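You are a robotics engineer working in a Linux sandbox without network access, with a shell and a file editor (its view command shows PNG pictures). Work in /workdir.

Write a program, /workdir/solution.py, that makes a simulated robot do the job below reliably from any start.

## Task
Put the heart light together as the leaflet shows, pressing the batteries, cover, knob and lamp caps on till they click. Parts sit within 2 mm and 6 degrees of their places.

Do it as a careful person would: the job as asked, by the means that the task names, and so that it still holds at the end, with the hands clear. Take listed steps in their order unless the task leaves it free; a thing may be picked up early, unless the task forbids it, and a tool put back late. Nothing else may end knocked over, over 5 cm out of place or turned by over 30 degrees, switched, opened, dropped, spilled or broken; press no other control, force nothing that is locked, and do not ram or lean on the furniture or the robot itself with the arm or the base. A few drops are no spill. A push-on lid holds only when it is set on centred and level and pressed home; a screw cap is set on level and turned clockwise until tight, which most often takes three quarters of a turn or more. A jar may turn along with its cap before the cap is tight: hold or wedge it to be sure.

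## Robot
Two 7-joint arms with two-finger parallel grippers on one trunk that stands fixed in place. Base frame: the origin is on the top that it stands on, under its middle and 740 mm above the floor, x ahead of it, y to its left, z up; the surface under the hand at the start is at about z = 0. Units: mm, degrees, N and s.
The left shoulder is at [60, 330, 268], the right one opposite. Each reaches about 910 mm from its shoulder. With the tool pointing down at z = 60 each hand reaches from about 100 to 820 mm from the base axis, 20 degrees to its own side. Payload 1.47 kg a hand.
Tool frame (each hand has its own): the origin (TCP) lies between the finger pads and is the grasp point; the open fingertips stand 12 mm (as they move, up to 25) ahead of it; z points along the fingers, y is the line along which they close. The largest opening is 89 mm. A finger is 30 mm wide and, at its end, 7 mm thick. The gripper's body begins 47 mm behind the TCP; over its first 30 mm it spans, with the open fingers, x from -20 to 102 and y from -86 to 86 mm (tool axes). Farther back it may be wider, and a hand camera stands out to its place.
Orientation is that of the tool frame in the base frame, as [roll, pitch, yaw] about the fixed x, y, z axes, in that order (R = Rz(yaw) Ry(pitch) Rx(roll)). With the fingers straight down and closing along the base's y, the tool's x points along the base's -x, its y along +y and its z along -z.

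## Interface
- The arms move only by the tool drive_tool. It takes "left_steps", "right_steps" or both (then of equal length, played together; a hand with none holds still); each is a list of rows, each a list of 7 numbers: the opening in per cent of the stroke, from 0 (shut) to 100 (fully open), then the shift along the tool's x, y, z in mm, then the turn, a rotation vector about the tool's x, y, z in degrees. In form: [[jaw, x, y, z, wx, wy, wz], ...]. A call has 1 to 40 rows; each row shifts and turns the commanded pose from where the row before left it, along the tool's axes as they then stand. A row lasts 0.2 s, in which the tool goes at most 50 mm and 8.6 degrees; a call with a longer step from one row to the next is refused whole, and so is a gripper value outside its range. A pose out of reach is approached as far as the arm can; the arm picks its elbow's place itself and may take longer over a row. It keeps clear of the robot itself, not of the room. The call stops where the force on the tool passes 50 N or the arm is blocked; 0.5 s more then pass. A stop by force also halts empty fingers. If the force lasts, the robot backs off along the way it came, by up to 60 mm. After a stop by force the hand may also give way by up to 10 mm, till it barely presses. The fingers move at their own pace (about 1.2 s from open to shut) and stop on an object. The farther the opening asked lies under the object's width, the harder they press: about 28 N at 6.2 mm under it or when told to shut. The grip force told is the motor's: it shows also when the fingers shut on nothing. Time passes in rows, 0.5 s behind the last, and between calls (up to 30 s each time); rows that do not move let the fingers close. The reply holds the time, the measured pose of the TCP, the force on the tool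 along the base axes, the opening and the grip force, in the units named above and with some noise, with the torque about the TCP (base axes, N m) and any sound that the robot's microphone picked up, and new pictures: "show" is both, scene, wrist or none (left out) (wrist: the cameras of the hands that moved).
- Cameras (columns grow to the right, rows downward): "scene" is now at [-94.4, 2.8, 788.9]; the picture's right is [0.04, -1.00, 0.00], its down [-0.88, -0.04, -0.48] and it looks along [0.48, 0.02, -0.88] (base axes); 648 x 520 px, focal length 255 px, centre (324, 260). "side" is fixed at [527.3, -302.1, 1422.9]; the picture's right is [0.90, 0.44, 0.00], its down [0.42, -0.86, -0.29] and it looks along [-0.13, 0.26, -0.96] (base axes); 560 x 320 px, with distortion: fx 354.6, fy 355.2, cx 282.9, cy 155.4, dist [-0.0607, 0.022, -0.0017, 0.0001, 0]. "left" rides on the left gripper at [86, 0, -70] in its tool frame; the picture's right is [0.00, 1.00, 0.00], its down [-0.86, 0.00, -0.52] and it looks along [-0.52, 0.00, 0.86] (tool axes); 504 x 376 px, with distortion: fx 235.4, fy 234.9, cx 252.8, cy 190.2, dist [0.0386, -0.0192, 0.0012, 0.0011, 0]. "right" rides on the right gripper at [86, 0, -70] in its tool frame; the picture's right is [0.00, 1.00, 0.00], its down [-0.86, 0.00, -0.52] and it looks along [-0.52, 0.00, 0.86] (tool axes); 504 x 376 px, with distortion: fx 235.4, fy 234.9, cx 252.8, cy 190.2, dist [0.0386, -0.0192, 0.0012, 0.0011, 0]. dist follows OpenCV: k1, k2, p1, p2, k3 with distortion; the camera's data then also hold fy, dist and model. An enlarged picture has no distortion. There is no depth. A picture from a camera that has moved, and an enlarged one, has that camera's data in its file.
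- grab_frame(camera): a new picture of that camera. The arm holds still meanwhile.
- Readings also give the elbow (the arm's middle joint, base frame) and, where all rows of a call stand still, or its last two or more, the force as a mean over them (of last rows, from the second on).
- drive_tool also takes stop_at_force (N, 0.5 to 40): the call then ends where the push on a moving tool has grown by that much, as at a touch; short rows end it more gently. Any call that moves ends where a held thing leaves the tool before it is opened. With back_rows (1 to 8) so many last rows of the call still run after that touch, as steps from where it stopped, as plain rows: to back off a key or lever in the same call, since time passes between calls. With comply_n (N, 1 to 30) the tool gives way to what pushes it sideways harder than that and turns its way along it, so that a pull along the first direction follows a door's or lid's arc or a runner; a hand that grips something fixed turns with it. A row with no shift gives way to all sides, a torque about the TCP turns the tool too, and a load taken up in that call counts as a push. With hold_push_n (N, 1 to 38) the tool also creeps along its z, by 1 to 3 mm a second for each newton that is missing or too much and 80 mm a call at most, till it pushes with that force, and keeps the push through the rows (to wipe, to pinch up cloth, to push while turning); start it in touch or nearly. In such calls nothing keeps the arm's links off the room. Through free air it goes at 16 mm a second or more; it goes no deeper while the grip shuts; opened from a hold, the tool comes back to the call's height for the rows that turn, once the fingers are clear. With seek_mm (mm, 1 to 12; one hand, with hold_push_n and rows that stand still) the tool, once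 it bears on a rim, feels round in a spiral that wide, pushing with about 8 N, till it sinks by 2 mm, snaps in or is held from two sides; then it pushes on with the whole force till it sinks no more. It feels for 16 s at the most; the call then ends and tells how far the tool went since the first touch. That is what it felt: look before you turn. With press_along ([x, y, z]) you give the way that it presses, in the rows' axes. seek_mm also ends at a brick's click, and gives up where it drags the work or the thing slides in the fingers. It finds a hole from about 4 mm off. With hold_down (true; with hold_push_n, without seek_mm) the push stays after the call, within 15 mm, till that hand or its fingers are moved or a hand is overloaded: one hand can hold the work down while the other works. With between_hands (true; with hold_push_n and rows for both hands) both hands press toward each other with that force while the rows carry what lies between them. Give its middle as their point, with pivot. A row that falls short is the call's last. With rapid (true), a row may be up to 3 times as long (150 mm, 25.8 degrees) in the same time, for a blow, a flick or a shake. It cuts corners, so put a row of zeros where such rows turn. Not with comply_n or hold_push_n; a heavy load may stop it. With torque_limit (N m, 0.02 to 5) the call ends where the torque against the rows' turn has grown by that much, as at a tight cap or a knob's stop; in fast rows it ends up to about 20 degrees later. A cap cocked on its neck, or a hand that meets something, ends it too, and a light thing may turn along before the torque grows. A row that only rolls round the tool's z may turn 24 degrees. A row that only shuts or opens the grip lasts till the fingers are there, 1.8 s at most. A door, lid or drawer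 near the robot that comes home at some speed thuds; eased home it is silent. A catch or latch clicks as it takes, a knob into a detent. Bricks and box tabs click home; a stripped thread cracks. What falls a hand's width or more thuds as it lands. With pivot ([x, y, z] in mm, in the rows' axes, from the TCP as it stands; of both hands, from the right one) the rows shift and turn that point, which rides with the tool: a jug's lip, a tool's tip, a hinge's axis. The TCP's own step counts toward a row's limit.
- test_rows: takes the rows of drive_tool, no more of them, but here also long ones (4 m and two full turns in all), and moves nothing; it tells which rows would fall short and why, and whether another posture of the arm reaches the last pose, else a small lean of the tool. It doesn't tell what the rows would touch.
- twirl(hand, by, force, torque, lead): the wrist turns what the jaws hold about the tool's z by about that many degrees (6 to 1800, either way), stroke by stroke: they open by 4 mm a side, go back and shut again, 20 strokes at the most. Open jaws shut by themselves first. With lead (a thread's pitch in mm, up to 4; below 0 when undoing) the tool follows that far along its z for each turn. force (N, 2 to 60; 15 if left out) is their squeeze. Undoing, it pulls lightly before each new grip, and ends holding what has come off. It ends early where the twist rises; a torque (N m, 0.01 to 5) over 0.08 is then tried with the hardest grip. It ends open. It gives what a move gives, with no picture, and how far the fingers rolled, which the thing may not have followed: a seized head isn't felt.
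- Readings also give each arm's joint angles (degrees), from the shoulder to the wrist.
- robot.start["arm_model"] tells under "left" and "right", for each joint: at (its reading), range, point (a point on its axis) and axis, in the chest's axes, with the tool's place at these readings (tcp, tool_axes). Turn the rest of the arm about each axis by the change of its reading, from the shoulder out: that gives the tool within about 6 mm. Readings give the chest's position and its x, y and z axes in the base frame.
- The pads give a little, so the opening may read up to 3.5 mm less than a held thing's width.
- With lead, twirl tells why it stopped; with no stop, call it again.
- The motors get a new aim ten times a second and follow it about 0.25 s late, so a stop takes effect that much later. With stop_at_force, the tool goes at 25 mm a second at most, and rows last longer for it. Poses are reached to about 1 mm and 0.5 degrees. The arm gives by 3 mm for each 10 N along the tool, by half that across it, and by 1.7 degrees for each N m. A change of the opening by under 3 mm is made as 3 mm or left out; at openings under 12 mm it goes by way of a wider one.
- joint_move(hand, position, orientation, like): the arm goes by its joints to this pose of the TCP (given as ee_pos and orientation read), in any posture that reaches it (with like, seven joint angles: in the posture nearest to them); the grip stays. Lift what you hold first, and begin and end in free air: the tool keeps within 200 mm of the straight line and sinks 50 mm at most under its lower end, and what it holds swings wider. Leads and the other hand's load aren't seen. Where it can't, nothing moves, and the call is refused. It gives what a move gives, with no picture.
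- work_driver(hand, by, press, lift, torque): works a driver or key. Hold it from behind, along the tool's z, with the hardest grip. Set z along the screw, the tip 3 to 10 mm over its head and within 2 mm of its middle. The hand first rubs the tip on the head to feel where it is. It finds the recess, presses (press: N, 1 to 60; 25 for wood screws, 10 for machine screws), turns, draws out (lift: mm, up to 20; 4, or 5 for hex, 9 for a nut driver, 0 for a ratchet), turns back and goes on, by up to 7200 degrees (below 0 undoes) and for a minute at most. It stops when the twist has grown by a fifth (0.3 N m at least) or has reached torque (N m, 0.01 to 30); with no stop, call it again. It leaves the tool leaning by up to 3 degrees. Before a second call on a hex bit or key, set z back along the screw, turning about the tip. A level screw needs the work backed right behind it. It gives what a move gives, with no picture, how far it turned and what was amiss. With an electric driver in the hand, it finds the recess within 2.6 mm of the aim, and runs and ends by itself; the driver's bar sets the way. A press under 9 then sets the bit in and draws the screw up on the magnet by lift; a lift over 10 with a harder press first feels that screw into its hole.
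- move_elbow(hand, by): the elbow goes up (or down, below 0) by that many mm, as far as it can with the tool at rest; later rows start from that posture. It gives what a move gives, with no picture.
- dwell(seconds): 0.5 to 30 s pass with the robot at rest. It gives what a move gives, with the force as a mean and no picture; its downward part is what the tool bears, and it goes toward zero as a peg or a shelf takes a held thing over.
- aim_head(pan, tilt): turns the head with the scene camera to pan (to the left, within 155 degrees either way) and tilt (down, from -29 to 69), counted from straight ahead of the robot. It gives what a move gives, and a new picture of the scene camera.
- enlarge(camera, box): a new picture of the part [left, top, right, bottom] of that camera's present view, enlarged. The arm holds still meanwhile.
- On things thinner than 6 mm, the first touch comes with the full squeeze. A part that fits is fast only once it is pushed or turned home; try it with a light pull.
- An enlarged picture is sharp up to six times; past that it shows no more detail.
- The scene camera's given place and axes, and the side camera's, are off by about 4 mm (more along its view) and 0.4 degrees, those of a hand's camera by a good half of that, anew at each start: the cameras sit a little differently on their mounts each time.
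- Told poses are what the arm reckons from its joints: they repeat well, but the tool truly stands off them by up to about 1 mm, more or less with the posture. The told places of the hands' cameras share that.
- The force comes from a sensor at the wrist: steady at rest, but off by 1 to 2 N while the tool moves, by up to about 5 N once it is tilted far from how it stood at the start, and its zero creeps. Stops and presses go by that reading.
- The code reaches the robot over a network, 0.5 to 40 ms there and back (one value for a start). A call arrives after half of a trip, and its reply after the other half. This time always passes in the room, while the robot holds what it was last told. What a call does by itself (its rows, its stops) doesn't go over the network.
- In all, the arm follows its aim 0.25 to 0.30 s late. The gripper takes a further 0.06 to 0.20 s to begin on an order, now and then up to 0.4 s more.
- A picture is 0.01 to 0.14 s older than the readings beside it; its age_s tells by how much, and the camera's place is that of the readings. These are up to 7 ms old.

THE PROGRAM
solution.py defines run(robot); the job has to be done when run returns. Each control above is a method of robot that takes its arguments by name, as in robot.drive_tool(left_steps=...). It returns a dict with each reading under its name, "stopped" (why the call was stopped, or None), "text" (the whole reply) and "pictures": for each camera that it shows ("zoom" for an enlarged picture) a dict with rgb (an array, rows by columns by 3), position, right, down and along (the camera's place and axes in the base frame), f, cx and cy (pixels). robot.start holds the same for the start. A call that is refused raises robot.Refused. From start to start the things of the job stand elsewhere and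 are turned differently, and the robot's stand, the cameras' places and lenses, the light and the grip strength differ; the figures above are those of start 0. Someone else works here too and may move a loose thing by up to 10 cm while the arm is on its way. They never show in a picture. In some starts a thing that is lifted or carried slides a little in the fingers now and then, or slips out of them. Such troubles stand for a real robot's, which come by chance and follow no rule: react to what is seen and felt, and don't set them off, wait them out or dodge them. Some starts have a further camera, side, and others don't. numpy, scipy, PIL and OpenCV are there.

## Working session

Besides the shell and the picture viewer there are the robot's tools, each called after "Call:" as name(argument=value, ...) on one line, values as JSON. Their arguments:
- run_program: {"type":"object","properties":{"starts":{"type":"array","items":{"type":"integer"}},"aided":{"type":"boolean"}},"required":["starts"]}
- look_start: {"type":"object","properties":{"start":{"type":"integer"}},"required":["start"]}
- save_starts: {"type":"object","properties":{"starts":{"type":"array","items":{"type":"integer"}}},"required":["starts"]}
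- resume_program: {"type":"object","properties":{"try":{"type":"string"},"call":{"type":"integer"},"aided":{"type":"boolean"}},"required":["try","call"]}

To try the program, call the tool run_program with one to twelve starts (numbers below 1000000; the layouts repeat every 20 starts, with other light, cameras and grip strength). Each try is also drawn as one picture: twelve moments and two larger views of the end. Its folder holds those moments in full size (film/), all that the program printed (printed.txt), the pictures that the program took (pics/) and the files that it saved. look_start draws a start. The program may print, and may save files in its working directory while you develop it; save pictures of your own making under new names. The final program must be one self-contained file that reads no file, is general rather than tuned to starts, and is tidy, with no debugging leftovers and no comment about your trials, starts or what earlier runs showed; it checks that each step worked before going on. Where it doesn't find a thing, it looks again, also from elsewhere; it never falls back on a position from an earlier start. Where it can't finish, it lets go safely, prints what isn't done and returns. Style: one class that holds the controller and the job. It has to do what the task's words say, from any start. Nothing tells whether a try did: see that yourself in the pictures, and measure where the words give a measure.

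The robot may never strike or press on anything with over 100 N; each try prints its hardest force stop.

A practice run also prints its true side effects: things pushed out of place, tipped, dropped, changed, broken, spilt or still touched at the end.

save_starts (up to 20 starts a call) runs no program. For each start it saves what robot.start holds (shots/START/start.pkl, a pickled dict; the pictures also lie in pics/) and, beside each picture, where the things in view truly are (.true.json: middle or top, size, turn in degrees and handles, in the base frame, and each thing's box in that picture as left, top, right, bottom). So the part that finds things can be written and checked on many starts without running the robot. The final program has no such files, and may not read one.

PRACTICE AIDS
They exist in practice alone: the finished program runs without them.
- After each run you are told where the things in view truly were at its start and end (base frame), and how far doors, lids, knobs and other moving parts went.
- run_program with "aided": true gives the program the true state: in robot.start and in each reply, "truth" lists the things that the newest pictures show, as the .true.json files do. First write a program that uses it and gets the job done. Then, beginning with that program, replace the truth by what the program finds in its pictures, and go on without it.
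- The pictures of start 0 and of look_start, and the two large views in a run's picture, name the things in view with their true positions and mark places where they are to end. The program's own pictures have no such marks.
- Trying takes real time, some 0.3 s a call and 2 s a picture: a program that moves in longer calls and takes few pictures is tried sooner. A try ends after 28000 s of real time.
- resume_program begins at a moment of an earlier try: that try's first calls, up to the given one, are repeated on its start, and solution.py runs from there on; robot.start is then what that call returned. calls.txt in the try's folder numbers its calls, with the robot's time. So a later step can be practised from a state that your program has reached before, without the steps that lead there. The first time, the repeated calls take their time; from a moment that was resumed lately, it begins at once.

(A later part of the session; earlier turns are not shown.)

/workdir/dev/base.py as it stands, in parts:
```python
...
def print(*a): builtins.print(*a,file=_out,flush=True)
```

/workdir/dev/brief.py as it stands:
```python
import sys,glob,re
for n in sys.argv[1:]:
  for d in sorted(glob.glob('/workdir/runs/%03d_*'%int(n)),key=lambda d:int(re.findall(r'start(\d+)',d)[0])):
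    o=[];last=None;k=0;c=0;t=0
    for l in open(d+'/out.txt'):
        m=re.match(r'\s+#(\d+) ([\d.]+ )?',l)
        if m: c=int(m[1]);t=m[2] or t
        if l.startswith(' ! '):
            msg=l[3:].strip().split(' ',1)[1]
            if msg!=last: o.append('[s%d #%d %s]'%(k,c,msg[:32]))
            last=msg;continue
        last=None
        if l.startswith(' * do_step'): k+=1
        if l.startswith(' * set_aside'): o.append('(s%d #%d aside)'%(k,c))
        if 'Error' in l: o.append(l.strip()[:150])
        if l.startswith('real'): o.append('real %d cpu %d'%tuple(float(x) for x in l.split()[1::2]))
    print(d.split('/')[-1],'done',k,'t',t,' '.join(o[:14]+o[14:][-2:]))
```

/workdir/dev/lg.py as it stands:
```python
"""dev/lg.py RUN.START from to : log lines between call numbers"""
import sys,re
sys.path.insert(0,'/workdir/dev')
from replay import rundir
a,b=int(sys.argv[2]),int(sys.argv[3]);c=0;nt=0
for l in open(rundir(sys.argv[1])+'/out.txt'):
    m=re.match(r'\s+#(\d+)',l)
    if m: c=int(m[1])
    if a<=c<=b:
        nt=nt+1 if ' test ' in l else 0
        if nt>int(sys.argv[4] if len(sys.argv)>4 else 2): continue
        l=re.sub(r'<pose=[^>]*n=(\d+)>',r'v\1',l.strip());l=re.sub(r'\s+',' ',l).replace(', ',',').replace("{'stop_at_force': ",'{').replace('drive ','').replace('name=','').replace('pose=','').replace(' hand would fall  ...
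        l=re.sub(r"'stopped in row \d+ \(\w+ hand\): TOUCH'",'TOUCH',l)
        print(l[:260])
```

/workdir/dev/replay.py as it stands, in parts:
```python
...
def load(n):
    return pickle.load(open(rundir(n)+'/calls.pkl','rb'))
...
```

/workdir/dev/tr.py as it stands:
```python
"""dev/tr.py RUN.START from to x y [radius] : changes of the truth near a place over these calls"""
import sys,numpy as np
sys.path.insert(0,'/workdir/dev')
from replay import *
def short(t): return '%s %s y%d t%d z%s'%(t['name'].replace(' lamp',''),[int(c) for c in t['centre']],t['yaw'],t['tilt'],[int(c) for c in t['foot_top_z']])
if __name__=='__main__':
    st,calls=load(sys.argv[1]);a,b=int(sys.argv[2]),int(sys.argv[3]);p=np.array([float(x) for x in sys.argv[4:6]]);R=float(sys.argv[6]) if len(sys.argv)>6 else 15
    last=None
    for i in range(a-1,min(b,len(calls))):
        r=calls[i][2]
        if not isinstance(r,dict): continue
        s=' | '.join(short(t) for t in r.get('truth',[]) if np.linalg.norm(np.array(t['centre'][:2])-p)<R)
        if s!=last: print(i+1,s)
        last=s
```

```bash
cd /workdir; sed -n 1060,1420p main.py; cat dev/wrap.py dev/mk.sh
```

```text
        for heading, pitch in product(range(0, 360, 20), range(-50, 36, 5)):
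            goal = frame(axes=pointing_down(heading, pitch))
            goal[:3, 3] = spot - carry(goal, self.held.grip[:3, 3])
            goal = raised(goal, -clearance(heights, goal, load))
            drop = max(1 - clearance(heights, goal, skin), 0)
            stance, part = posture(self.hand, goal), goal @ self.held.grip
            fault = tilt(part)
            if fault > 30:
                fault = 60 + abs(fault - 90) + 0.2 * abs(angle_between(-part[:3, 2], spot - SHOULDERS[self.hand]) - 60)
            if stance.possible and drop < 10:
                choices.append((fault + 3 * drop + stance.strain, raised(goal, drop)))
        return [goal for _, goal in sorted(choices, key=lambda choice: choice[0])]

    def board_bodies(self):
        fitted = [body for name, seat in self.fitted for body in bodies_of(name, frame(seat))]
        return [carry(self.board, body) for body in [SLAB] + BULBS + HOLDER + SHAFT + fitted]

    def heights(self, without=None, bare=False):
        """A map of how high everything stands, with a small margin round it; if bare, no margin and no cloths."""
        bodies = self.board_bodies() + self.walls
        bodies += [body for part in self.loose if part is not without for body in bodies_of(part.name, part.pose)]
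        things = np.zeros(MAP_SHAPE, np.float32)
        for body in sorted(bodies, key=lambda body: body[:, 2].max()):
            draw(things, MAP_CORNER, [body], body[:, 2].max())
        if bare:
            return np.maximum(self.ground * (self.ground < CLOTH_TOP), things)
        return cv2.dilate(np.maximum(self.ground, things), disc(2))

    def lifts(self, tools):
        """How far each pose must be raised for the hand and its load to pass well over everything."""
        heights = cv2.dilate(np.maximum(self.heights(), 36), np.ones((37, 37), np.uint8))
        load = bodies_of(self.held.name, self.held.grip) if self.held else []
        points = np.vstack([hand_points(self.held.width if self.held else self.openings[self.hand])] + load)
        return [max(10 - clearance(heights, tool, points), 0) for tool in tools]

    def above_all(self, tool):
        return raised(tool, self.lifts([tool])[0])

    def route(self, goal):
        """Poses that lead to goal over the table's things, round the robot's columns and not past the wrist's stop."""
        pivot = self.held.grip[:3, 3] if self.held else np.zeros(3)
        start, end = (np.r_[carry(tool, pivot), stance.lean, stance.heading]
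                      for tool in (self.aim, goal) for stance in [posture(self.hand, tool)])
        count = int(max(norm((end - start)[:3]) / (24 if self.held else 32), norm((end - start)[3:]) / 7.5)) + 2
        tools = [frame(state[:3], turn(state[3:6]) @ pointing_down(state[6])) @ frame(-pivot)
                 for state in np.linspace(start, end, count)]
        for column in COLUMNS:
            back, room = (247, 280) if np.allclose(column, SHOULDERS[self.hand][:2]) else (0, 200)
            away = np.array([backed(tool, back)[:2, 3] - column for tool in tools])
            gaps = norm(away, axis=1)
            shortfalls = np.maximum(np.linspace(min(gaps[0], room), min(gaps[-1], room), count) - gaps, 0)
            tools = [frame((*push, 0)) @ tool for tool, push in zip(tools, unit(away) * shortfalls[:, None])]
        return [raised(tool, lift) for tool, lift in zip(tools, maximum_filter1d(self.lifts(tools), 3))] + [goal]

    # ------------------------------------------------------------ seeing

    def camera_data(self, name):
        picture = self.robot.start['pictures'].get(name) or self.robot.grab_frame(camera=name)['pictures'][name]
        pose = frame(picture['position'], axes_from(unit(np.array(picture['along'])), 1e3 * np.array(picture['right'])))
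        return Record(mount=inv(self.tool(name)) @ pose if name in SIDES else pose, f=picture['f'],
                      centre=np.array([picture['cx'], picture['cy']]), size=np.array(picture['rgb'].shape[1::-1]))

    def look(self, name, points=None):
        """An undistorted view from that camera, enlarged on the points if there are any."""
        camera = self.cameras[name]
        pose = self.tool(name) @ camera.mount if name in SIDES else camera.mount
        middle = half = camera.size / 2
        if points is not None:
            spots = pixels(Record(pose=pose, f=camera.f, centre=camera.centre), points)
            half = half * np.clip(max(np.ptp(spots, axis=0) / camera.size), 1 / 6, 1)
            middle = np.clip((spots.min(0) + spots.max(0)) / 2, half, camera.size - half)
        box = [round(edge) for edge in np.r_[middle - half, middle + half]]
        picture = self.robot.enlarge(camera=name, box=box)['pictures']['zoom']
        return Record(camera=name, rgb=np.float32(picture['rgb']), pose=pose, f=picture['f'],
                      centre=np.array([picture['cx'], picture['cy']]) - 0.5, screens=self.screens(name))

    def look_at(self, name, pose):
        return self.look(self.hand, pose[:3, 3] + (KINDS[name].radius + 10) * unit(lattice(*[(-1, 0, 1)] * 3)))

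    def screens(self, camera):
        """The bodies that block a camera's view: the leaflet, and a hand's own fingers."""
        if camera == 'scene':
            return [] if self.leaflet is None else [carry(self.leaflet, LEAFLET)]
        return [carry(self.tool(camera), body) for body in finger_bodies(self.reading[camera + '_gripper_width'])]

    def scan_table(self):
        for side in (1, -1):
            view = self.look('scene', lattice((50, 560), (-60 * side, 620 * side), (0,)))
            self.take_stock(view, 'red heart', 'silver heart')

    def take_stock(self, view, *wanted):
        """Enters what a wide view shows into the map and the list of loose parts; hearts only if they are wanted."""
        for name in wanted:
            if KINDS[name].form == 'heart' and name not in dict(self.fitted):
                found = spot_heart(view, name, (19,) if view.camera == 'scene' else (19, 8, 40))
                if found.score > 0.45 and colour_share(name, found.pose, view) > 0.5:
                    self.loose = [part for part in self.loose if part.name != name]
                    self.loose.append(Record(name=name, pose=found.pose, doubt=-0.5))
        top = top_view(view, MAT_TOP)
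        self.mask_known_things(top)
        self.map_ground(top)
        found = [part for part in spot_small_parts(top) if self.in_work_area(part.pose[:3, 3])]
        for part in found:
            if part.name == 'knob' and 'knob' in dict(self.fitted):
                part.name, part.doubt = 'white cap', part.doubt + 0.3
            foot = KINDS[part.name].foot
            place = seen_at_height(view, part.pose[:3, 3], BOARD_TOP + foot)
            if np.any(abs(carry(inv(self.board), place)[:2]) > SLAB.max(0)[:2]):
                place = seen_at_height(view, place, min(self.ground[map_cells(place)], MAT_TOP) + foot)
            part.pose[:3, 3] = place
        in_view = np.zeros(MAP_SHAPE, np.uint8)
        in_view[top.window] = top.seen
        in_view = cv2.erode(in_view, disc(20))

        def outdated(part):
            replaced = any(distance(part.pose, new.pose) < 18 and (new.name == part.name or part.doubt >= 0)
                           for new in found)
            return replaced or (part.doubt >= 0 and in_view[map_cells(part.pose[:3, 3])])

        self.loose = found + [part for part in self.loose if not outdated(part)]

    def in_work_area(self, place):
        return place[0] < self.leaflet[0, 3] + 100 and abs(place[1] - self.board[1, 3]) < 680

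    def mask_known_things(self, top):
        """Takes the leaflet, the robot, the hearts and the board's fittings out of a top view's colours."""
        blind = [carry(self.leaflet, LEAFLET * (1, 1, 0.4))] + [lathe([(66, 0), (52, 90)], at) for at in COLUMNS]
        blind += [lathe([(40, 0), (40, 50)], shoulder - (75, 0, 0)) for shoulder in SHOULDERS.values()]
        top.seen &= ~hidden_by(top, blind + (self.board_bodies() if top.view.camera == 'scene' else []), 3)
        known = [(name, self.board @ frame(seat)) for name, seat in self.fitted]
        known += [(part.name, part.pose) for part in self.loose if KINDS[part.name].form == 'heart']
        for colour in top.masks:
            bodies = [body for name, pose in known if mask_name(KINDS[name].colour) == colour
                      for body in bodies_of(name, pose)]
            if colour == 'grey':
                bodies += [carry(self.board, body) for body in BULBS + HOLDER + SHAFT]
            top.masks[colour] &= top.seen & ~hidden_by(top, bodies, 2)

    def map_ground(self, top):
        """Notes where the bare table, the mats and the cloths are; small gaps take the nearest height."""
        masks = top.masks
        cloth = opened(closed(masks['red'] | masks['orange'] | masks['yellow'], 4), 24)
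        mat = opened(masks['mat'] | masks['navy'], 4)
        heights = np.where(cloth, CLOTH_TOP, MAT_TOP * mat)
        gaps, nearest = distance_transform_edt(~(cloth | mat | opened(masks['table'], 2)), return_indices=True)
        self.ground[top.window] = np.where(top.seen & (gaps < 30), heights[tuple(nearest)], self.ground[top.window])

    def forget(self, part):
        kind = KINDS[part.name]
        reach = kind.radius if kind.form == 'cover' else 10
        self.loose = [other for other in self.loose
                      if KINDS[other.name].form != kind.form or distance(other.pose, part.pose) > reach]

    def board_outlines(self):
        names = dict(self.fitted)
        white = (HOLDER if 'cover' not in names else []) + (SHAFT if 'knob' not in names else [])
        white += BULBS if 'red heart' not in names else []
        outlines = [feature('navy', [SLAB])] + ([feature('white', white)] if white else [])
        return outlines + [feature(KINDS[name].colour, bodies_of(name, frame(seat)))
                           for name, seat in self.fitted if name in ('cover', 'knob', 'yellow cap')]

    def find_board(self, view, slack=(9, 9, 0.1, 0.05, 0.05, 9)):
        poses = search_shape(top_view(view, BOARD_TOP), 'navy', [SLAB], [SLAB * 1.12], range(0, 180, 5), 2)
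        guesses = [on_table(pose) @ spin(angle) for pose in poses for angle in range(0, 360, 90)]
        guesses += [] if self.board is None else [self.board]
        return best_of(fit([view], self.board_outlines(), guess, slack, (12, 8, 5, 3, 2, 1)) for guess in guesses)

    def find_board_from_head(self):
        found = self.find_board(self.look('scene', lattice((50, 620), (-450, 400), (0,))))
        if found.score < 0.25:
            raise RuntimeError('the lamp board is not to be seen')
        self.board = on_table(found.pose)

    def measure_board(self):
        """Measures the board anew, looking wider if it has been moved; returns the hand camera's view."""
        view = self.look(self.hand)
        load = bodies_of(self.held.name, self.tool() @ self.held.grip) if self.held else []
        screened = Record(**{**vars(view), 'screens': view.screens + load})
        found = fit([screened], self.board_outlines(), self.board, (4, 4, 0.05, 0.02, 0.02, 2))
        if found.score < 0.65:
            found = best_of([found, self.find_board(screened)])
        if found.score > 0.45:
            self.board = on_table(found.pose)
        else:
            self.park()
            self.find_board_from_head()
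        return view

    def board_lookouts(self):
        middle = self.board[:3, 3] + 150 * UP
        headings = bearing(middle - SHOULDERS[self.hand]) + SIDES[self.hand] * np.array([100, -15, -130])
        return [frame(middle, pointing_down(heading)) @ frame((25, 0, 0)) for heading in headings]

    def calibrate(self):
        """Finds how the camera truly sits on the working hand, from views of the board from three sides."""
        for needed in (3, 3, 2):
            views = [self.look(self.hand) for tool in self.board_lookouts() if self.try_travel([self.above_all(tool)])]
            sightings = [self.find_board(view, (9, 9, 6, 1, 1, 9)) for view in views]
            if len(views) >= needed and min(seen.score for seen in sightings) > 0.65:
                result = reconcile(views, sightings)
                if result.agreed:
                    self.cameras[self.hand].mount = self.cameras[self.hand].mount @ result.trim
                    self.board = result.board
                    return
            self.park()
            self.find_board_from_head()
        raise RuntimeError('the lamp board cannot be measured')

    def measure_part(self, part, views):
        """Sets a loose part's pose from close views, having made sure that it is that part."""
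        found = fit_part(part.name, part.pose, views)
        genuine = found.score > 0.4 and found.score + colour_share(part.name, found.pose, views[-1]) > 1.28
        if genuine and part.name == 'knob' and found.score < 0.85:
            genuine = fit_part('white cap', found.pose, views).score < found.score + 0.1
        if not genuine:
            self.false_leads.append(part)
            self.forget(part)
            raise RuntimeError('it is not where it was seen')
        backward = part.name == 'battery' and nub_ahead(views, found.pose) < 0
        part.pose = settled(part.name, grounded(part.name, found.pose) @ spin(180 * backward))
        return found

    def measure_held(self):
        """Checks how the held part lies in the fingers; it can only have slid along the pads."""
        kind, tool = KINDS[self.held.name], self.tool()
        expected = tool @ self.held.grip
        views = [self.look_at(self.held.name, expected)]
        found = fit(views, [kind.outline], expected, (0.4, 1, 0.2, 0.5, 0.5, 1.5), (2, 1, 0.6), tool[:3, :3])
        slid = best_of(fit(views, [kind.outline], tool @ frame(shift) @ self.held.grip, (5, 1, 5, 1.5, 10, 1.5),
                           (6, 4, 2, 1, 0.6), tool[:3, :3]) for shift in ((0, 0, 0), (5, 0, 0), (-5, 0, 0), (0, 0, 5)))
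        if slid.score > found.score + 0.08:
            found = slid
        if found.score > 0.3:
            flip = kind.form == 'battery' and nub_ahead(views, found.pose) < 0
            self.held.grip = inv(tool) @ settled(self.held.name, found.pose @ spin(180 * flip), -tool[:3, 2])
        return found

    # ------------------------------------------------------------ moving

    @property
    def aim(self):
        """The pose that the working hand was last told."""
        return self.aims[self.hand]

    def tool(self, hand=None):
        hand = hand or self.hand
        axes = Rotation.from_euler('xyz', self.reading[hand + '_orientation'], degrees=True).as_matrix()
        return frame(self.reading[hand + '_ee_pos'], axes)

    def force(self):
        return np.array(self.reading[self.hand + '_ft_force'])

    def rows(self, poses):
        jaw = min(100 * self.openings[self.hand] / FULL_OPENING, 100)
        steps = [inv(before) @ after for before, after in zip([self.aim] + poses, poses)]
        return {self.hand + '_steps': [np.r_[jaw, step[:3, 3], turn_of(step)].tolist() for step in steps]}

    def can_follow(self, route, onward=()):
        poses = route[:-1:len(route) // 34 + 1] + route[-1:] + list(onward)
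        return 'fall short' not in self.robot.test_rows(**self.rows(poses))['text']

    def play(self, poses, **options):
        """Sends one row for each pose; tells whether nothing stopped the hand."""
        self.reading = self.robot.drive_tool(**self.rows(poses), **options)
        self.aims[self.hand] = self.tool() if self.reading['stopped'] else poses[-1]
        self.clicked |= any(sound in str(self.reading.get('heard')) for sound in ('snap', 'click'))
        return not self.reading['stopped']

    def drive(self, goals, pace, **options):
        """Drives the working hand through these poses by pace a row; tells whether nothing stopped it."""
        poses = []
        for start, goal in zip([self.aim] + goals, goals):
            count = int(max(distance(start, goal) / pace, twist(start, goal) / min(8.4, pace))) + 1
            poses += [between(start, goal, (k + 1) / count) for k in range(count)]
        for first in range(0, len(poses), 40):
            free = self.play(poses[first:first + 40], **options)
            self.track_aim()
            self.check_load()
            if not free:
                return False
        return True

    def track_aim(self):
        """The robot doesn't tell what its rows add up to: that is estimated from where the hand comes to rest."""
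        tool = self.tool()
        lost = distance(tool, self.aim) > 1.3 or twist(tool, self.aim) > 0.9
        self.aims[self.hand] = tool if lost else between(self.aim, tool, 0.3)

    def check_load(self):
        """Fingers that have got to the opening asked hold nothing."""
        if self.held and self.reading[self.hand + '_gripper_width'] < self.openings[self.hand] + 1.5:
            self.held = None
            raise RuntimeError('it slipped out of the fingers')

    def move(self, goals, pace=40):
        if not self.drive(goals, pace) or distance(self.aim, goals[-1]) > 12:
            raise RuntimeError('the arm was stopped on its way')

    def feel(self, goals, force, pace):
        """Moves till the push on the hand has grown by force; tells whether the way was free."""
        return self.drive(goals, pace, stop_at_force=force)

    def lean(self, goal):
        """Changes the aim while the hand bears on something, so that the arm flexes by the difference."""
        return self.play([between(self.aim, goal, share) for share in (0.25, 0.5, 0.75, 1, 1, 1)])

    def grip(self, opening):
        self.openings[self.hand] = opening
        self.play([self.aim] * 3)

    def rise(self):
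        """Draws the hand back along its fingers till it is above everything."""
        self.drive([backed(self.aim, self.lifts([self.aim])[0] / max(-self.aim[2, 2], 0.8))], 12)

    def travel(self, goal):
        self.move(self.route(goal) + [goal])
        self.raise_elbow()

    def raise_elbow(self):
        """The elbow sags sideways over long moves; this keeps it up and off the room."""
        shoulder = SHOULDERS[self.hand]
        sideways = unit(np.cross(UP, backed(self.aim, 247)[:3, 3] - shoulder))
        if abs((self.reading[self.hand + '_elbow'] - shoulder) @ sideways) > 130:
            self.reading = self.robot.move_elbow(hand=self.hand, by=300)

    def try_travel(self, goals, onward=()):
        """Travels to the first of these poses that the arm can reach and go onward from; tells if there was one."""
        for goal in goals:
            if posture(self.hand, goal).possible and self.can_follow(self.route(goal), onward):
                self.travel(goal)
                return True
        return False

    def unfold(self):
        """Lifts the hand away from the leaflet and parks it with the elbow up and the wrist straight."""
        high = self.aim.copy()
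        high[0, 3], high[2, 3] = np.clip(high[0, 3], 300, 400), 370
        self.drive([high], 40)
        goal = lookout(self.hand, *PARKING)
        self.reading = self.robot.joint_move(hand=self.hand, position=goal[:3, 3].tolist(),
                                             orientation=[180, 0, float(bearing(goal[:3, 0]))],
                                             like=[-PARKING[0], -15, 0, 115, 0, 80, 0])
        self.aims[self.hand] = self.tool()

    def park(self):
        goal = lookout(self.hand, *PARKING)
        if distance(self.aim, goal) > 20 and not self.try_travel([goal]):
            self.unfold()

    def use(self, hand):
        if hand != self.hand:
            self.park()
            self.hand = hand


def run(robot):
    HeartLight(robot).assemble()


# ======== DEV WRAPPER ========
import pickle as _pk, time as _time, traceback as _tb
np.set_printoptions(precision=2,suppress=True,linewidth=200)
_out=None
def log(*a):
    print(*a,file=_out,flush=True)
def _p(P):
    return 'None' if P is None else '%s h%.1f t%.1f'%(np.round(P[:3,3],2),bearing(P[:3,0]),angle_between(P[:3,2],UP))
def _f(x):
    if isinstance(x,np.ndarray): return _p(x) if x.shape==(4,4) else (str(np.round(x,1)) if x.size<7 else 'arr')
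    if isinstance(x,Record): return '<'+' '.join('%s=%s'%(k,_f(v)) for k,v in vars(x).items() if k in('name','pose','score','hand','tool','direct','n','cost','held','grip'))+'>'
    if isinstance(x,(list,tuple)): return '['+', '.join(_f(v) for v in x[:3])+(' ..%d'%len(x) if len(x)>3 else '')+']'
    if isinstance(x,float): return '%.2f'%x
    return str(x)[:60]
class _Proxy:
    def __init__(s,r):
        s.r=r;s.start=r.start;s.Refused=r.Refused;s.calls=[];s.truth=r.start.get('truth');s.n=0
    def __getattr__(s,name):
        def call(**k):
            s.n+=1
            try: r=getattr(s.r,name)(**k)
            except s.r.Refused as e:
                s.calls.append((name,k,str(e)));log('      #%d'%s.n,name,'REFUSED',e);raise
            rec=dict(r);rec['pictures']={c:dict(p,rgb=cv2.imencode('.png',p['rgb'])[1]) for c,p in r.get('pictures',{}).items()}
            s.calls.append((name,k,rec))
            if r.get('truth'): s.truth=r['truth']
            h=k.get('hand') or ('left' if 'left_steps' in k else 'right')
            if 't' in r:
                ex=[l[:230] for l in r['text'].split('\n') if not l.startswith(('t:','left_','right_','chest','head','left joints','right joints'))]
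                ex=[l.replace("the force on the tool changed by as much as was asked; the commanded pose now lies on the row's line, as far along as the tool got",'TOUCH') for l in ex]
                if name=='move_elbow': ex=[]
                log('      #%d'%s.n,r['t'],name[:5],h[0],{a:b for a,b in k.items() if a in('stop_at_force','hold_push_n','seek_mm','comply_n')} or '',r[h+'_ee_pos'],r[h+'_orientation'],'F',r[h+'_ft_force'],'w',r[h+'_gripper_width'],r[h+'_grasp_force'],'q',[int(q) for q in r[h+'_joint angles']],ex or '')
            elif name=='test_rows' and 'every row' not in r['text']: log('      #%d'%s.n,'test',r['text'][:200])
            return r
        return call
class _Cut(Exception): pass
_bad=[];_last=[None];_fit=fit
def fit(*a,**k):
    _last[0]=_fit(*a,**k);return _last[0]
def _trace(cls,names):
    for n in names:
        if not hasattr(cls,n): continue
        def mk(n,fn):
            def w(self,*a,**k):
                try: r=fn(self,*a,**k)
                except RuntimeError as e:
                    log(' !',n,e)
                    if n in('find','choose_grasp'):
                        _bad.append(len(self.fitted))
                        if _bad.count(_bad[-1])>=3 or (n=='find' and _bad.count(_bad[-1])>=2): raise _Cut()
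                    raise
                if n=='look': r.n=self.robot.n
                else: log(' *',n,' '.join(_f(x) for x in a),'->',_f(r))
                if n=='take_stock': log('     loose',' '.join('%s(%d,%d)'%(p.name.replace(' cap','').replace(' ','_'),*p.pose[:2,3]) for p in self.loose))
                if n=='survey': log('     leaflet',_p(self.leaflet))
                if n in('calibrate','measure_board'): log('     board',_p(self.board),'score %.2f'%_last[0].score,self.cameras[self.hand].mount[:3,3] if n=='calibrate' else '')
                if n in('measure_held','pick'): g=self.held.grip;log('     grip',g[:3,3],'z',g[:3,2],'x',g[:3,0])
                return r
            return w
        setattr(cls,n,mk(n,getattr(cls,n)))
_trace(HeartLight,'look survey calibrate find_board measure_board measure_part measure_held pick choose_grasp set_aside line_up press_home bear_down bed_heart set_in do_step find take_stock'.split())
def _job(robot): HeartLight(robot).assemble()
def run(robot):
    global _out
    if type(robot).__name__!='Replay': _out=open('out.txt','w')
    p=_Proxy(robot);t0=_time.time();c0=_time.process_time()
    try: _job(p)
    except _Cut: log('CUT')
    except Exception: log(_tb.format_exc());raise
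    finally:
        log('real',_time.time()-t0,'cpu',_time.process_time()-c0)
        if _out: _pk.dump((robot.start,p.calls),open('calls.pkl','wb'))
#!/bin/sh
cd /workdir; cat main.py dev/wrap.py "$@" > solution.py; python3 -m py_compile solution.py; date
```

```bash
cd /workdir; cat dev/x_reach.py; ls runs | tail -20; python3 dev/brief.py 17 | cut -c1-260 | head -80
```

```text
def _job(robot):
    J=HeartLight(robot);J.hand='right';J.openings['right']=30
    c=np.array([141,-378.8,10.3]);rad=bearing(c-SHOULDERS['right'])
    J.drive([frame(c+(0,0,0),pointing_down(rad,34))@frame((0,0,-90))],20)
    for pitch in (18,26,34,42,-35,-45,-55):
      for dh in ((-60,-40,-20,0,20,40,60) if pitch>0 else (120,140,160,-160,-140,-120)):
        o=[]
        for shift in (0,6,11):
            t=frame(c,pointing_down(rad+dh,pitch))@frame((-shift,0,-21))
            t2=frame(c,pointing_down(rad+dh,pitch))@frame((shift,0,-21))
            for tt in ([t,t2] if shift else [t]):
                mid=frame(c+(0,0,40),turn([0,0,rad])@turn([0,40,0])@turn([0,0,dh/2])@np.diag([1.,-1,-1]))@frame((0,0,-90))
                tx=robot.test_rows(**J.rows([mid,backed(tt,60),tt]))['text']
                import re
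                m=re.search(r'\(row (\d+): ([^;]*); short by ([\d.]+) mm and ([\d.]+)',tx)
                o.append('ok' if 'fall short' not in tx else '%s:%s:%d/%d%s'%(m[1],m[2][-4:],float(m[3]),float(m[4]),'*'*('another posture' in tx)))
        s=posture('right',t)
        print(pitch,dh,'strain %d'%s.strain,s.possible,' '.join(o))
016_start16
016_start17
016_start18
016_start19
016_start2
016_start4
016_start9
017_start20
017_start21
017_start22
017_start23
017_start25
017_start26
017_start28
017_start29
017_start30
017_start34
017_start37
017_start39
018_start26
017_start20 done 16 t 914.5  [s2 #104 it slipped out of the fingers] (s6 #281 aside) (s9 #407 aside) (s10 #494 aside) real 1223 cpu 44
017_start21 done 16 t 798.6  (s1 #83 aside) [s10 #348 it is not where it was seen] [s11 #397 the fingers met something on the] [s11 #412 the fingers met something on the] [s11 #427 the fingers met something on the] [s11 #442 the fingers met something on the] r
017_start22 done 16 t 1246.0  (s6 #270 aside) (s9 #421 aside) (s11 #507 aside) (s12 #580 aside) (s14 #690 aside) [s15 #751 it is not where it was seen] [s15 #763 it is not where it was seen] (s15 #861 aside) real 1455 cpu 73
017_start23 done 16 t 1030.5  [s5 #173 it is not where it was seen] (s6 #235 aside) (s7 #328 aside) (s11 #486 aside) (s12 #567 aside) real 1463 cpu 48
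017_start25 done 16 t 792.0  [s5 #171 it is not where it was seen] (s9 #327 aside) real 1091 cpu 36
017_start26 done 15 t 1326.3  (s9 #314 aside) (s10 #401 aside) (s11 #478 aside) (s11 #542 aside) [s13 #716 the fingers met something on the] (s14 #851 aside) [s15 #888 it is not where it was seen] [s15 #981 neither hand can get at it] [s15 #1057 neither hand c
017_start28 done 16 t 844.5  [s0 #36 it is not where it was seen] (s9 #321 aside) (s15 #565 aside) real 1092 cpu 40
017_start29 done 16 t 981.2  [s4 #155 the fingers met something on the] (s13 #526 aside) (s13 #589 aside) real 1261 cpu 52
017_start30 done 16 t 885.1  [s9 #307 it is not where it was seen] [s13 #442 it is not where it was seen] [s15 #531 it is not where it was seen] (s15 #559 aside) (s15 #599 aside) real 1120 cpu 46
017_start34 done 16 t 903.9  (s1 #123 aside) [s9 #359 it is not where it was seen] [s11 #431 it is not where it was seen] (s15 #599 aside) real 1399 cpu 40
017_start37 done 16 t 1169.8  [s5 #189 it slipped out of the fingers] (s5 #214 aside) [s5 #225 it is not where it was seen] (s6 #327 aside) [s7 #373 it is not where it was seen] (s11 #607 aside) (s11 #633 aside) (s13 #743 aside) (s15 #824 aside) real 1439 cpu 
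017_start39 done 16 t 972.5  [s0 #44 the fingers did not close on it] (s6 #319 aside) real 1211 cpu 46
```

```bash
cd /workdir; python3 dev/tr.py 17.39 20 50 404 382 120 | cut -c1-200; python3 dev/lg.py 17.39 30 48 | cut -c1-230
```

```text
20 orange battery [404, 382, 11] y-47 t0 z[6, 17] | orange battery [321, 412, 11] y54 t0 z[6, 17]
41 orange battery [429, 402, 11] y-47 t119 z[4, 18] | orange battery [320, 413, 11] y54 t9 z[5, 17]
#31 59.8 l [398.9,374.3,107.9] [-179.9,0.2,78.3] F [-0.2,-0.2,-0.2] w 25.9 0.0 q [-148,16,139,152,-15,42,82]
* take_stock v32 battery -> None
loose white(248,332) battery(320,411) battery(404,381) yellow(214,-320) yellow(214,-265) white(248,-292) knob(455,-457) red(58,222) yellow(207,198) white(157,199) red_heart(365,227) silver_heart(367,-279)
* measure_part <battery [404.51 381.82 12.86] h131.0 t4.7> [v33] -> <[404.51 381.82 10.7 ] h131.0 t9.1 score=0.93>
* choose_grasp <battery [404.51 381.82 12.86] h131.0 t4.7> [-0.40,18.70,30.60] -> <tool=[405.68 380.48 34.66] h131.0 t175.3 direct=True cost=1.17 hand=left>
#35 63.1 l [408.3,377.2,73.7] [179.8,-4.8,130.8] F [0.0,0.2,0.0] w 25.9 0.0 q [-147,5,141,150,-12,37,134]
* measure_part <battery [403.88 381.93 11.51] h-47.1 t0.9> [v33,v36] -> <[403.88 381.93 9.75] h132.9 t2.4 score=0.94>
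* choose_grasp <battery [403.88 381.93 11.51] h-47.1 t0.9> [-0.40,18.70,30.60] -> <tool=[403.65 382.17 33.38] h-47.1 t179.1 direct=True cost=1.17 hand=left>
#38 69.4 l [403.8,382.8,73.3] [179.9,-0.9,-47.3] F [-0.1,-0.2,0.0] w 25.9 0.1 q [-123,15,111,152,-24,35,-38]
* measure_part <battery [404.06 381.9 11.36] h-47.3 t0.4> [v33,v36,v39] -> <[404.06 381.9 10.09] h-47.3 t2.3 score=0.91>
* choose_grasp <battery [404.06 381.9 11.36] h-47.3 t0.4> [-0.40,18.70,30.60] -> <tool=[404.17 381.77 33.23] h-47.3 t179.6 direct=True cost=1.17 hand=left>
#41 70.8 l {6} [404.7,382.3,59.7] [-179.9,0.3,-47.2] F [0.0,0.1,-0.3] w 25.9 0.0 q [-118,11,107,152,-20,32,-40]
#42 73.6 l {5} [404.2,381.9,32.8] [-179.9,0.3,-47.2] F [0.0,0.1,-0.2] w 25.9 0.1 q [-113,-5,106,153,12,25,-64]
#43 75.3 l [404.2,381.9,32.8] [-179.9,0.3,-47.2] F [0.0,0.2,-0.2] w 0.0 21.6 q [-113,-5,106,153,12,25,-64]
#44 77.1 l [404.2,381.9,32.8] [-179.9,0.3,-47.2] F [0.1,0.1,-0.3] w 26.9 0.0 q [-113,-5,106,153,12,25,-64]
! pick the fingers did not close on it
#45 78.5 l [404.3,381.5,71.2] [-180.0,0.3,-47.3] F [-0.1,0.3,-0.3] w 26.9 0.1 q [-120,15,109,152,-25,36,-36]
#47 80.5 l [405.0,381.8,190.3] [-180.0,0.3,-47.4] F [-0.2,0.0,-0.2] w 26.9 0.0 q [-132,33,129,142,-29,63,-31]
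#48 81.8 move_ l [405.0,381.5,189.8] [179.9,0.4,-47.4] F [0.0,0.2,-0.3] w 26.9 0.0 q [-161,23,154,143,-11,57,-46]
* take_stock v49 battery -> None
loose yellow(214,420) yellow(219,211) white(245,330) battery(320,413) battery(428,402) yellow(214,-320) yellow(214,-265) white(248,-292) knob(455,-457) red(58,222) white(157,199) red_heart(365,227) silver_heart(367,-279)
* find battery [-0.40,18.70,30.60] -> <battery [428.34 402.79 11.2 ] h133.2 t0.0>
* choose_grasp <battery [428.34 402.79 11.2 ] h133.2 t0.0> [-0.40,18.70,30.60] -> <tool=[428.34 402.79 33.07] h133.2 t180.0 direct=True cost=1.17 hand=left>
```

```bash
cd /workdir; cat runs/018_start26/printed.txt | cut -c1-150 | head -60; python3 dev/lg.py 17.26 885 935 12 | cut -c1-250
```

```text
18 -60 strain 78 False 3:body:61/2 2:body:9/6 3:body:45/0 2:body:13/9 3:body:29/0
18 -40 strain 62 False 3:body:37/0 3:body:58/0 3:body:6/0 2:body:5/3 ok
18 -20 strain 51 False 3:body:9/0 3:body:50/0 ok 3:body:53/0 ok
18 0 strain 44 False ok 3:body:26/0 ok 3:body:56/0 ok
18 20 strain 41 False 3:body:29/0 3:body:59/0 ok 3:body:61/1 ok
18 40 strain 41 False 2:body:4/3 2:body:4/3 3:body:34/0 2:body:9/5 ok
18 60 strain 54 False 2:body:10/7 2:body:12/8 2:body:4/2 2:body:15/10 3:body:50/0
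26 -60 strain 53 True 3:body:45/0 3:body:58/0 3:body:33/0 2:body:4/3 ok
26 -40 strain 38 True 3:body:26/0 3:body:39/0 ok 3:body:49/0 ok
26 -20 strain 30 True ok 3:body:24/0 ok 3:body:34/0 ok
26 0 strain 26 True ok ok ok 3:body:29/0 ok
26 20 strain 26 True ok 3:body:34/0 ok 3:body:44/0 ok
26 40 strain 28 True 3:body:46/0 3:body:50/0 ok 3:body:60/0 ok
26 60 strain 37 True 2:body:4/2 2:body:6/4 3:body:48/0 2:body:9/6 3:body:38/0
34 -60 strain 29 True 3:body:34/0 3:body:43/0 ok 3:body:50/0 ok
34 -40 strain 16 True ok 3:body:29/0 ok 3:body:36/0 ok
34 -20 strain 15 True ok ok ok 3:body:24/0 ok
34 0 strain 14 True ok ok ok 3:body:20/0 ok
34 20 strain 14 True ok 3:body:24/0 ok 3:body:31/0 ok
34 40 strain 15 True 3:body:28/0 3:body:36/0 ok 3:body:44/0 ok
34 60 strain 23 True 3:body:45/0 3:body:54/0 3:body:39/0 3:body:60/0 ok
42 -60 strain 17 True 3:body:26/0 3:body:34/0 ok 3:body:39/0 ok
42 -40 strain 17 True ok 3:body:23/0 ok 3:body:28/0 ok
42 -20 strain 16 True ok ok ok 3:body:18/0 ok
42 0 strain 16 True ok ok ok 3:body:14/0 ok
42 20 strain 16 True ok 3:body:18/0 ok 3:body:24/0 ok
42 40 strain 16 True 3:body:23/0* 3:body:29/0 ok 3:body:34/0 ok
42 60 strain 16 True 3:body:36/0 3:body:43/0 3:body:30/0 3:body:49/0 ok
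-35 120 strain 23 True 3:body:33/0 ok 3:body:41/0 ok 3:body:49/0
-35 140 strain 25 True 3:body:20/0 3:body:13/0 3:body:29/0 3:body:5/0 3:body:35/0
-35 160 strain 27 True 3:body:19/0 3:body:10/0 3:body:26/0 ok 3:body:30/0
-35 -160 strain 31 False 3:body:26/0 3:body:24/0 3:body:28/0 3:body:20/0 3:body:31/0
-35 -140 strain 34 False 3:body:40/0 3:body:20/0 3:body:44/0 3:body:4/0 3:body:45/0
-35 -120 strain 36 False 3:body:49/0 3:body:38/0 3:body:59/0 3:body:8/0 3:body:60/0
-45 120 strain 26 True 3:body:25/0 ok 3:body:31/0 ok 3:body:36/0
-45 140 strain 27 True ok ok 3:body:20/0 ok 3:body:25/0
-45 160 strain 29 True ok ok ok ok 3:body:15/0
-45 -160 strain 33 False ok ok 3:body:16/0* ok 3:body:21/0
-45 -140 strain 36 False ok ok 3:body:26/0 ok 3:body:31/0
-45 -120 strain 38 False 3:body:34/0 ok 3:body:40/0 ok 3:body:45/0
-55 120 strain 28 True ok ok 3:body:24/0 ok 3:body:28/0
-55 140 strain 30 True ok ok 3:body:14/0 ok 3:body:18/0
-55 160 strain 31 True ok ok ok ok 3:body:10/0
-55 -160 strain 35 False ok ok ok ok 3:body:15/0
-55 -140 strain 37 False ok ok 3:body:20/0 ok 3:body:24/0
-55 -120 strain 40 False 3:body:28/0 ok 3:body:31/0 ok 3:body:35/0
#887 1127.5 r [175.2,-575.5,102.4] [-179.9,0.0,-91.7] F [1.2,-0.2,-0.9] w 36.6 0.1 q [-175,75,110,159,-66,82,77]
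#888 1128.4 move_ r [175.3,-575.4,102.5] [-179.9,0.0,-91.7] F [1.1,0.0,-0.6] w 36.6 0.0 q [-175,75,110,159,-66,82,77]
* take_stock v889 yellow cap -> None
loose white(300,-124) red(290,496) white(133,-381)
! measure_part it is not where it was seen
! pick it is not where it was seen
#891 1129.6 r [175.3,-575.3,104.7] [-179.9,0.0,-91.7] F [1.0,0.0,-0.8] w 36.6 0.0 q [-175,75,110,159,-65,82,77]
#893 1131.5 r [175.1,-575.4,190.1] [-179.9,0.0,-91.7] F [1.1,-0.3,-0.9] w 36.6 0.1 q [-166,84,125,150,-55,101,81]
#894 1132.5 move_ r [174.9,-575.3,190.1] [-180.0,0.0,-91.7] F [1.2,-0.2,-0.7] w 36.6 0.0 q [-175,73,126,152,-50,90,74]
* take_stock v895 yellow cap -> None
loose yellow(141,-377) white(300,-124) red(290,496)
* find yellow cap [-39.77,75.41,42.70] -> <yellow cap [ 141.98 -377.59 10. ] h90.0 t0.0>
* choose_grasp <yellow cap [ 141.98 -377.59 10. ] h90.0 t0.0> [-39.77,75.41,42.70] -> <tool=[ 150.28 -385.88 25.39] h-45.0 t146.0 direct=False cost=68.37 hand=right>
#898 1137.3 r [179.7,-415.4,87.6] [-150.7,18.7,15.1] F [1.1,-0.3,-0.4] w 36.6 0.0 q [-142,89,99,155,-50,109,9]
#899 1139.0 move_ r [179.7,-415.4,87.8] [-150.7,18.7,15.1] F [1.3,-0.1,-0.5] w 36.6 0.0 q [-168,30,124,161,-18,74,-31]
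* take_stock v900 yellow cap -> None
loose yellow(142,-379) white(300,-124) red(290,496)
* measure_part <yellow cap [ 141.31 -379.56 14.07] h154.6 t26.6> [v901] -> <[ 141.31 -379.56 14.07] h-2.1 t26.6 score=0.61>
#902 test right: row 9 (row 9: the arm would meet the robot's body; short by 30.0 mm and 0.0 degrees; another posture of the arm reaches the last pose)
#903 test right: row 6 (row 6: the arm would meet the robot's body; short by 40.0 mm and 0.0 degrees; another posture of the arm reaches the last pose)
#904 test right: row 14 (row 14: the arm would meet the robot's body; short by 30.0 mm and 0.0 degrees; another posture of the arm reaches the last pose)
#905 test right: row 10,11 (row 10: the arm would meet the robot's body; short by 12.0 mm and 0.0 degrees; another posture of the arm reaches the last pose)
#906 test right: row 17 (row 17: the arm would meet the robot's body; short by 30.0 mm and 0.0 degrees; another posture of the arm reaches the last pose)
#907 test right: row 20 (row 20: the arm would meet the robot's body; short by 39.0 mm and 0.0 degrees; another posture of the arm reaches the last pose)
#908 test right: row 19,20,21,23 (row 19: the arm would meet the robot's body; short by 1.0 mm and 4.0 degrees; no clear posture reaches the last pose from here; it does with the tool t
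#909 test right: row 26 (row 26: the arm would meet the robot's body; short by 40.0 mm and 0.0 degrees; another posture of the arm reaches the last pose)
#910 test right: row 7 (row 7: the arm would meet the robot's body; short by 30.0 mm and 0.0 degrees; another posture of the arm reaches the last pose)
#911 test right: row 12 (row 12: the arm would meet the robot's body; short by 29.0 mm and 0.0 degrees; another posture of the arm reaches the last pose)
#912 test right: row 8,9 (row 8: the arm would meet the robot's body; short by 7.0 mm and 0.0 degrees; another posture of the arm reaches the last pose)
#913 test right: row 18 (row 18: the arm would meet the robot's body; short by 39.0 mm and 0.0 degrees; another posture of the arm reaches the last pose)
#915 1144.3 r [351.0,-574.5,351.1] [179.8,0.0,-40.0] F [1.3,0.1,-1.1] w 36.6 0.1 q [-152,34,131,114,-25,89,24]
#916 1145.4 move_ r [350.8,-574.5,350.9] [179.8,0.0,-40.0] F [1.3,-0.1,-0.5] w 36.6 0.1 q [-165,27,138,115,-18,86,17]
#917 test left: row 17,18,19,20,21 (row 17: the arm would meet the robot's body; short by 29.0 mm and 5.0 degrees; no clear posture reaches the last pose from here; it does with the to
#918 test right: row 21,22 (row 21: the arm would meet the robot's body; short by 6.0 mm and 0.0 degrees; another posture of the arm reaches the last pose)
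#919 test left: row 16,17,18,19,20,21 (row 16: the arm would meet the robot's body; short by 25.0 mm and 3.0 degrees; no clear posture reaches the last pose from here)
#920 test right: row 16 (row 16: the arm would meet the robot's body; short by 40.0 mm and 0.0 degrees; another posture of the arm reaches the last pose)
#921 test left: row 19,20 (row 19: the arm would meet the robot's body; short by 30.0 mm and 0.0 degrees; another posture of the arm reaches the last pose)
#922 test right: row 16 (row 16: the arm would meet the robot's body; short by 30.0 mm and 0.0 degrees; another posture of the arm reaches the last pose)
#923 test left: row 20,21,22,23,24 (row 20: the arm would meet the robot's body; short by 52.0 mm and 15.0 degrees; no clear posture reaches the last pose from here)
#924 test right: row 16 (row 16: the arm would meet the robot's body; short by 9.0 mm and 0.0 degrees; another posture of the arm reaches the last pose)
* choose_grasp <yellow cap [ 141.31 -379.56 14.07] h154.6 t26.6> [-39.77,75.41,42.70] -> <tool=[ 153.21 -387.14 27.49] h131.7 t124.7 direct=False cost=70.38 hand=right>
#926 1152.6 r [180.3,-405.2,50.2] [-168.9,-54.6,132.2] F [0.9,0.0,-0.2] w 36.6 0.1 q [-120,75,79,143,-44,105,-117]
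#927 1154.4 move_ r [181.1,-405.1,50.4] [-168.9,-54.5,132.1] F [1.2,-0.4,-0.5] w 36.6 0.0 q [-85,17,49,147,-9,77,-160]
* measure_part <yellow cap [ 140.41 -378.72 10.26] h11.6 t160.6> [v901,v928] -> <[ 140.41 -378.72 9.99] h-177.3 t160.6 score=0.99>
#929 test right: row 18,19,20,21 (row 18: the arm would meet the robot's body; short by 3.0 mm and 8.0 degrees; no clear posture reaches the last pose from here; it does with the tool t
#931 1161.2 r [350.6,-573.6,350.7] [-179.9,-0.2,-40.0] F [1.2,-0.1,-0.8] w 36.6 0.1 q [-115,-40,51,114,30,93,-29]
#932 1162.7 move_ r [350.5,-574.1,350.4] [-179.9,-0.1,-39.9] F [1.1,-0.4,-0.4] w 36.6 0.1 q [-73,-22,27,116,10,83,-9]
#933 test left: row 34 (row 34: the arm would meet the robot's body; short by 40.0 mm and 0.0 degrees; another posture of the arm reaches the last pose)
#934 test right: row 16 (row 16: the arm would meet the robot's body; short by 25.0 mm and 0.0 degrees; another posture of the arm reaches the last pose)
#935 test left: row 17,18,19,20,21 (row 17: the arm would meet the robot's body; short by 43.0 mm and 1.0 degrees; no clear posture reaches the last pose from here)
```

```bash
cd /workdir; ls shots/0 shots/0/pics; python3 - <<'E'
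import json,glob,numpy as np
for s in range(20):
    T={}
    for f in glob.glob(f'shots/{s}/pics/*.true.json'):
        d=json.load(open(f))
        d=d if isinstance(d,list) else d.get('things',d)
        for t in d:
            m=t.get('middle') or t.get('top')
            T[(t['name'],round(m[0]),round(m[1]))]=m
    o=[]
    for (n,_,_),m in T.items():
        if not any(k in n for k in('cap','knob','batter','cover')): continue
        for c,cn in(((60,330),'L'),((60,-330),'R'),((0,0),'M')):
            d=np.hypot(m[0]-c[0],m[1]-c[1])
            if d<125:o.append('%s %s%d (%d,%d)'%(n,cn,d,m[0],m[1]))
    print(s,o)
E
```

```text
shots/0:
pics
start.pkl

shots/0/pics:
000_left.json
000_left.png
000_left.true.json
000_right.json
000_right.png
000_right.true.json
000_scene.json
000_scene.png
000_scene.true.json
000_side.json
000_side.png
000_side.true.jsonTraceback (most recent call last):
  File "<stdin>", line 9, in <module>
TypeError: 'NoneType' object is not subscriptable
```

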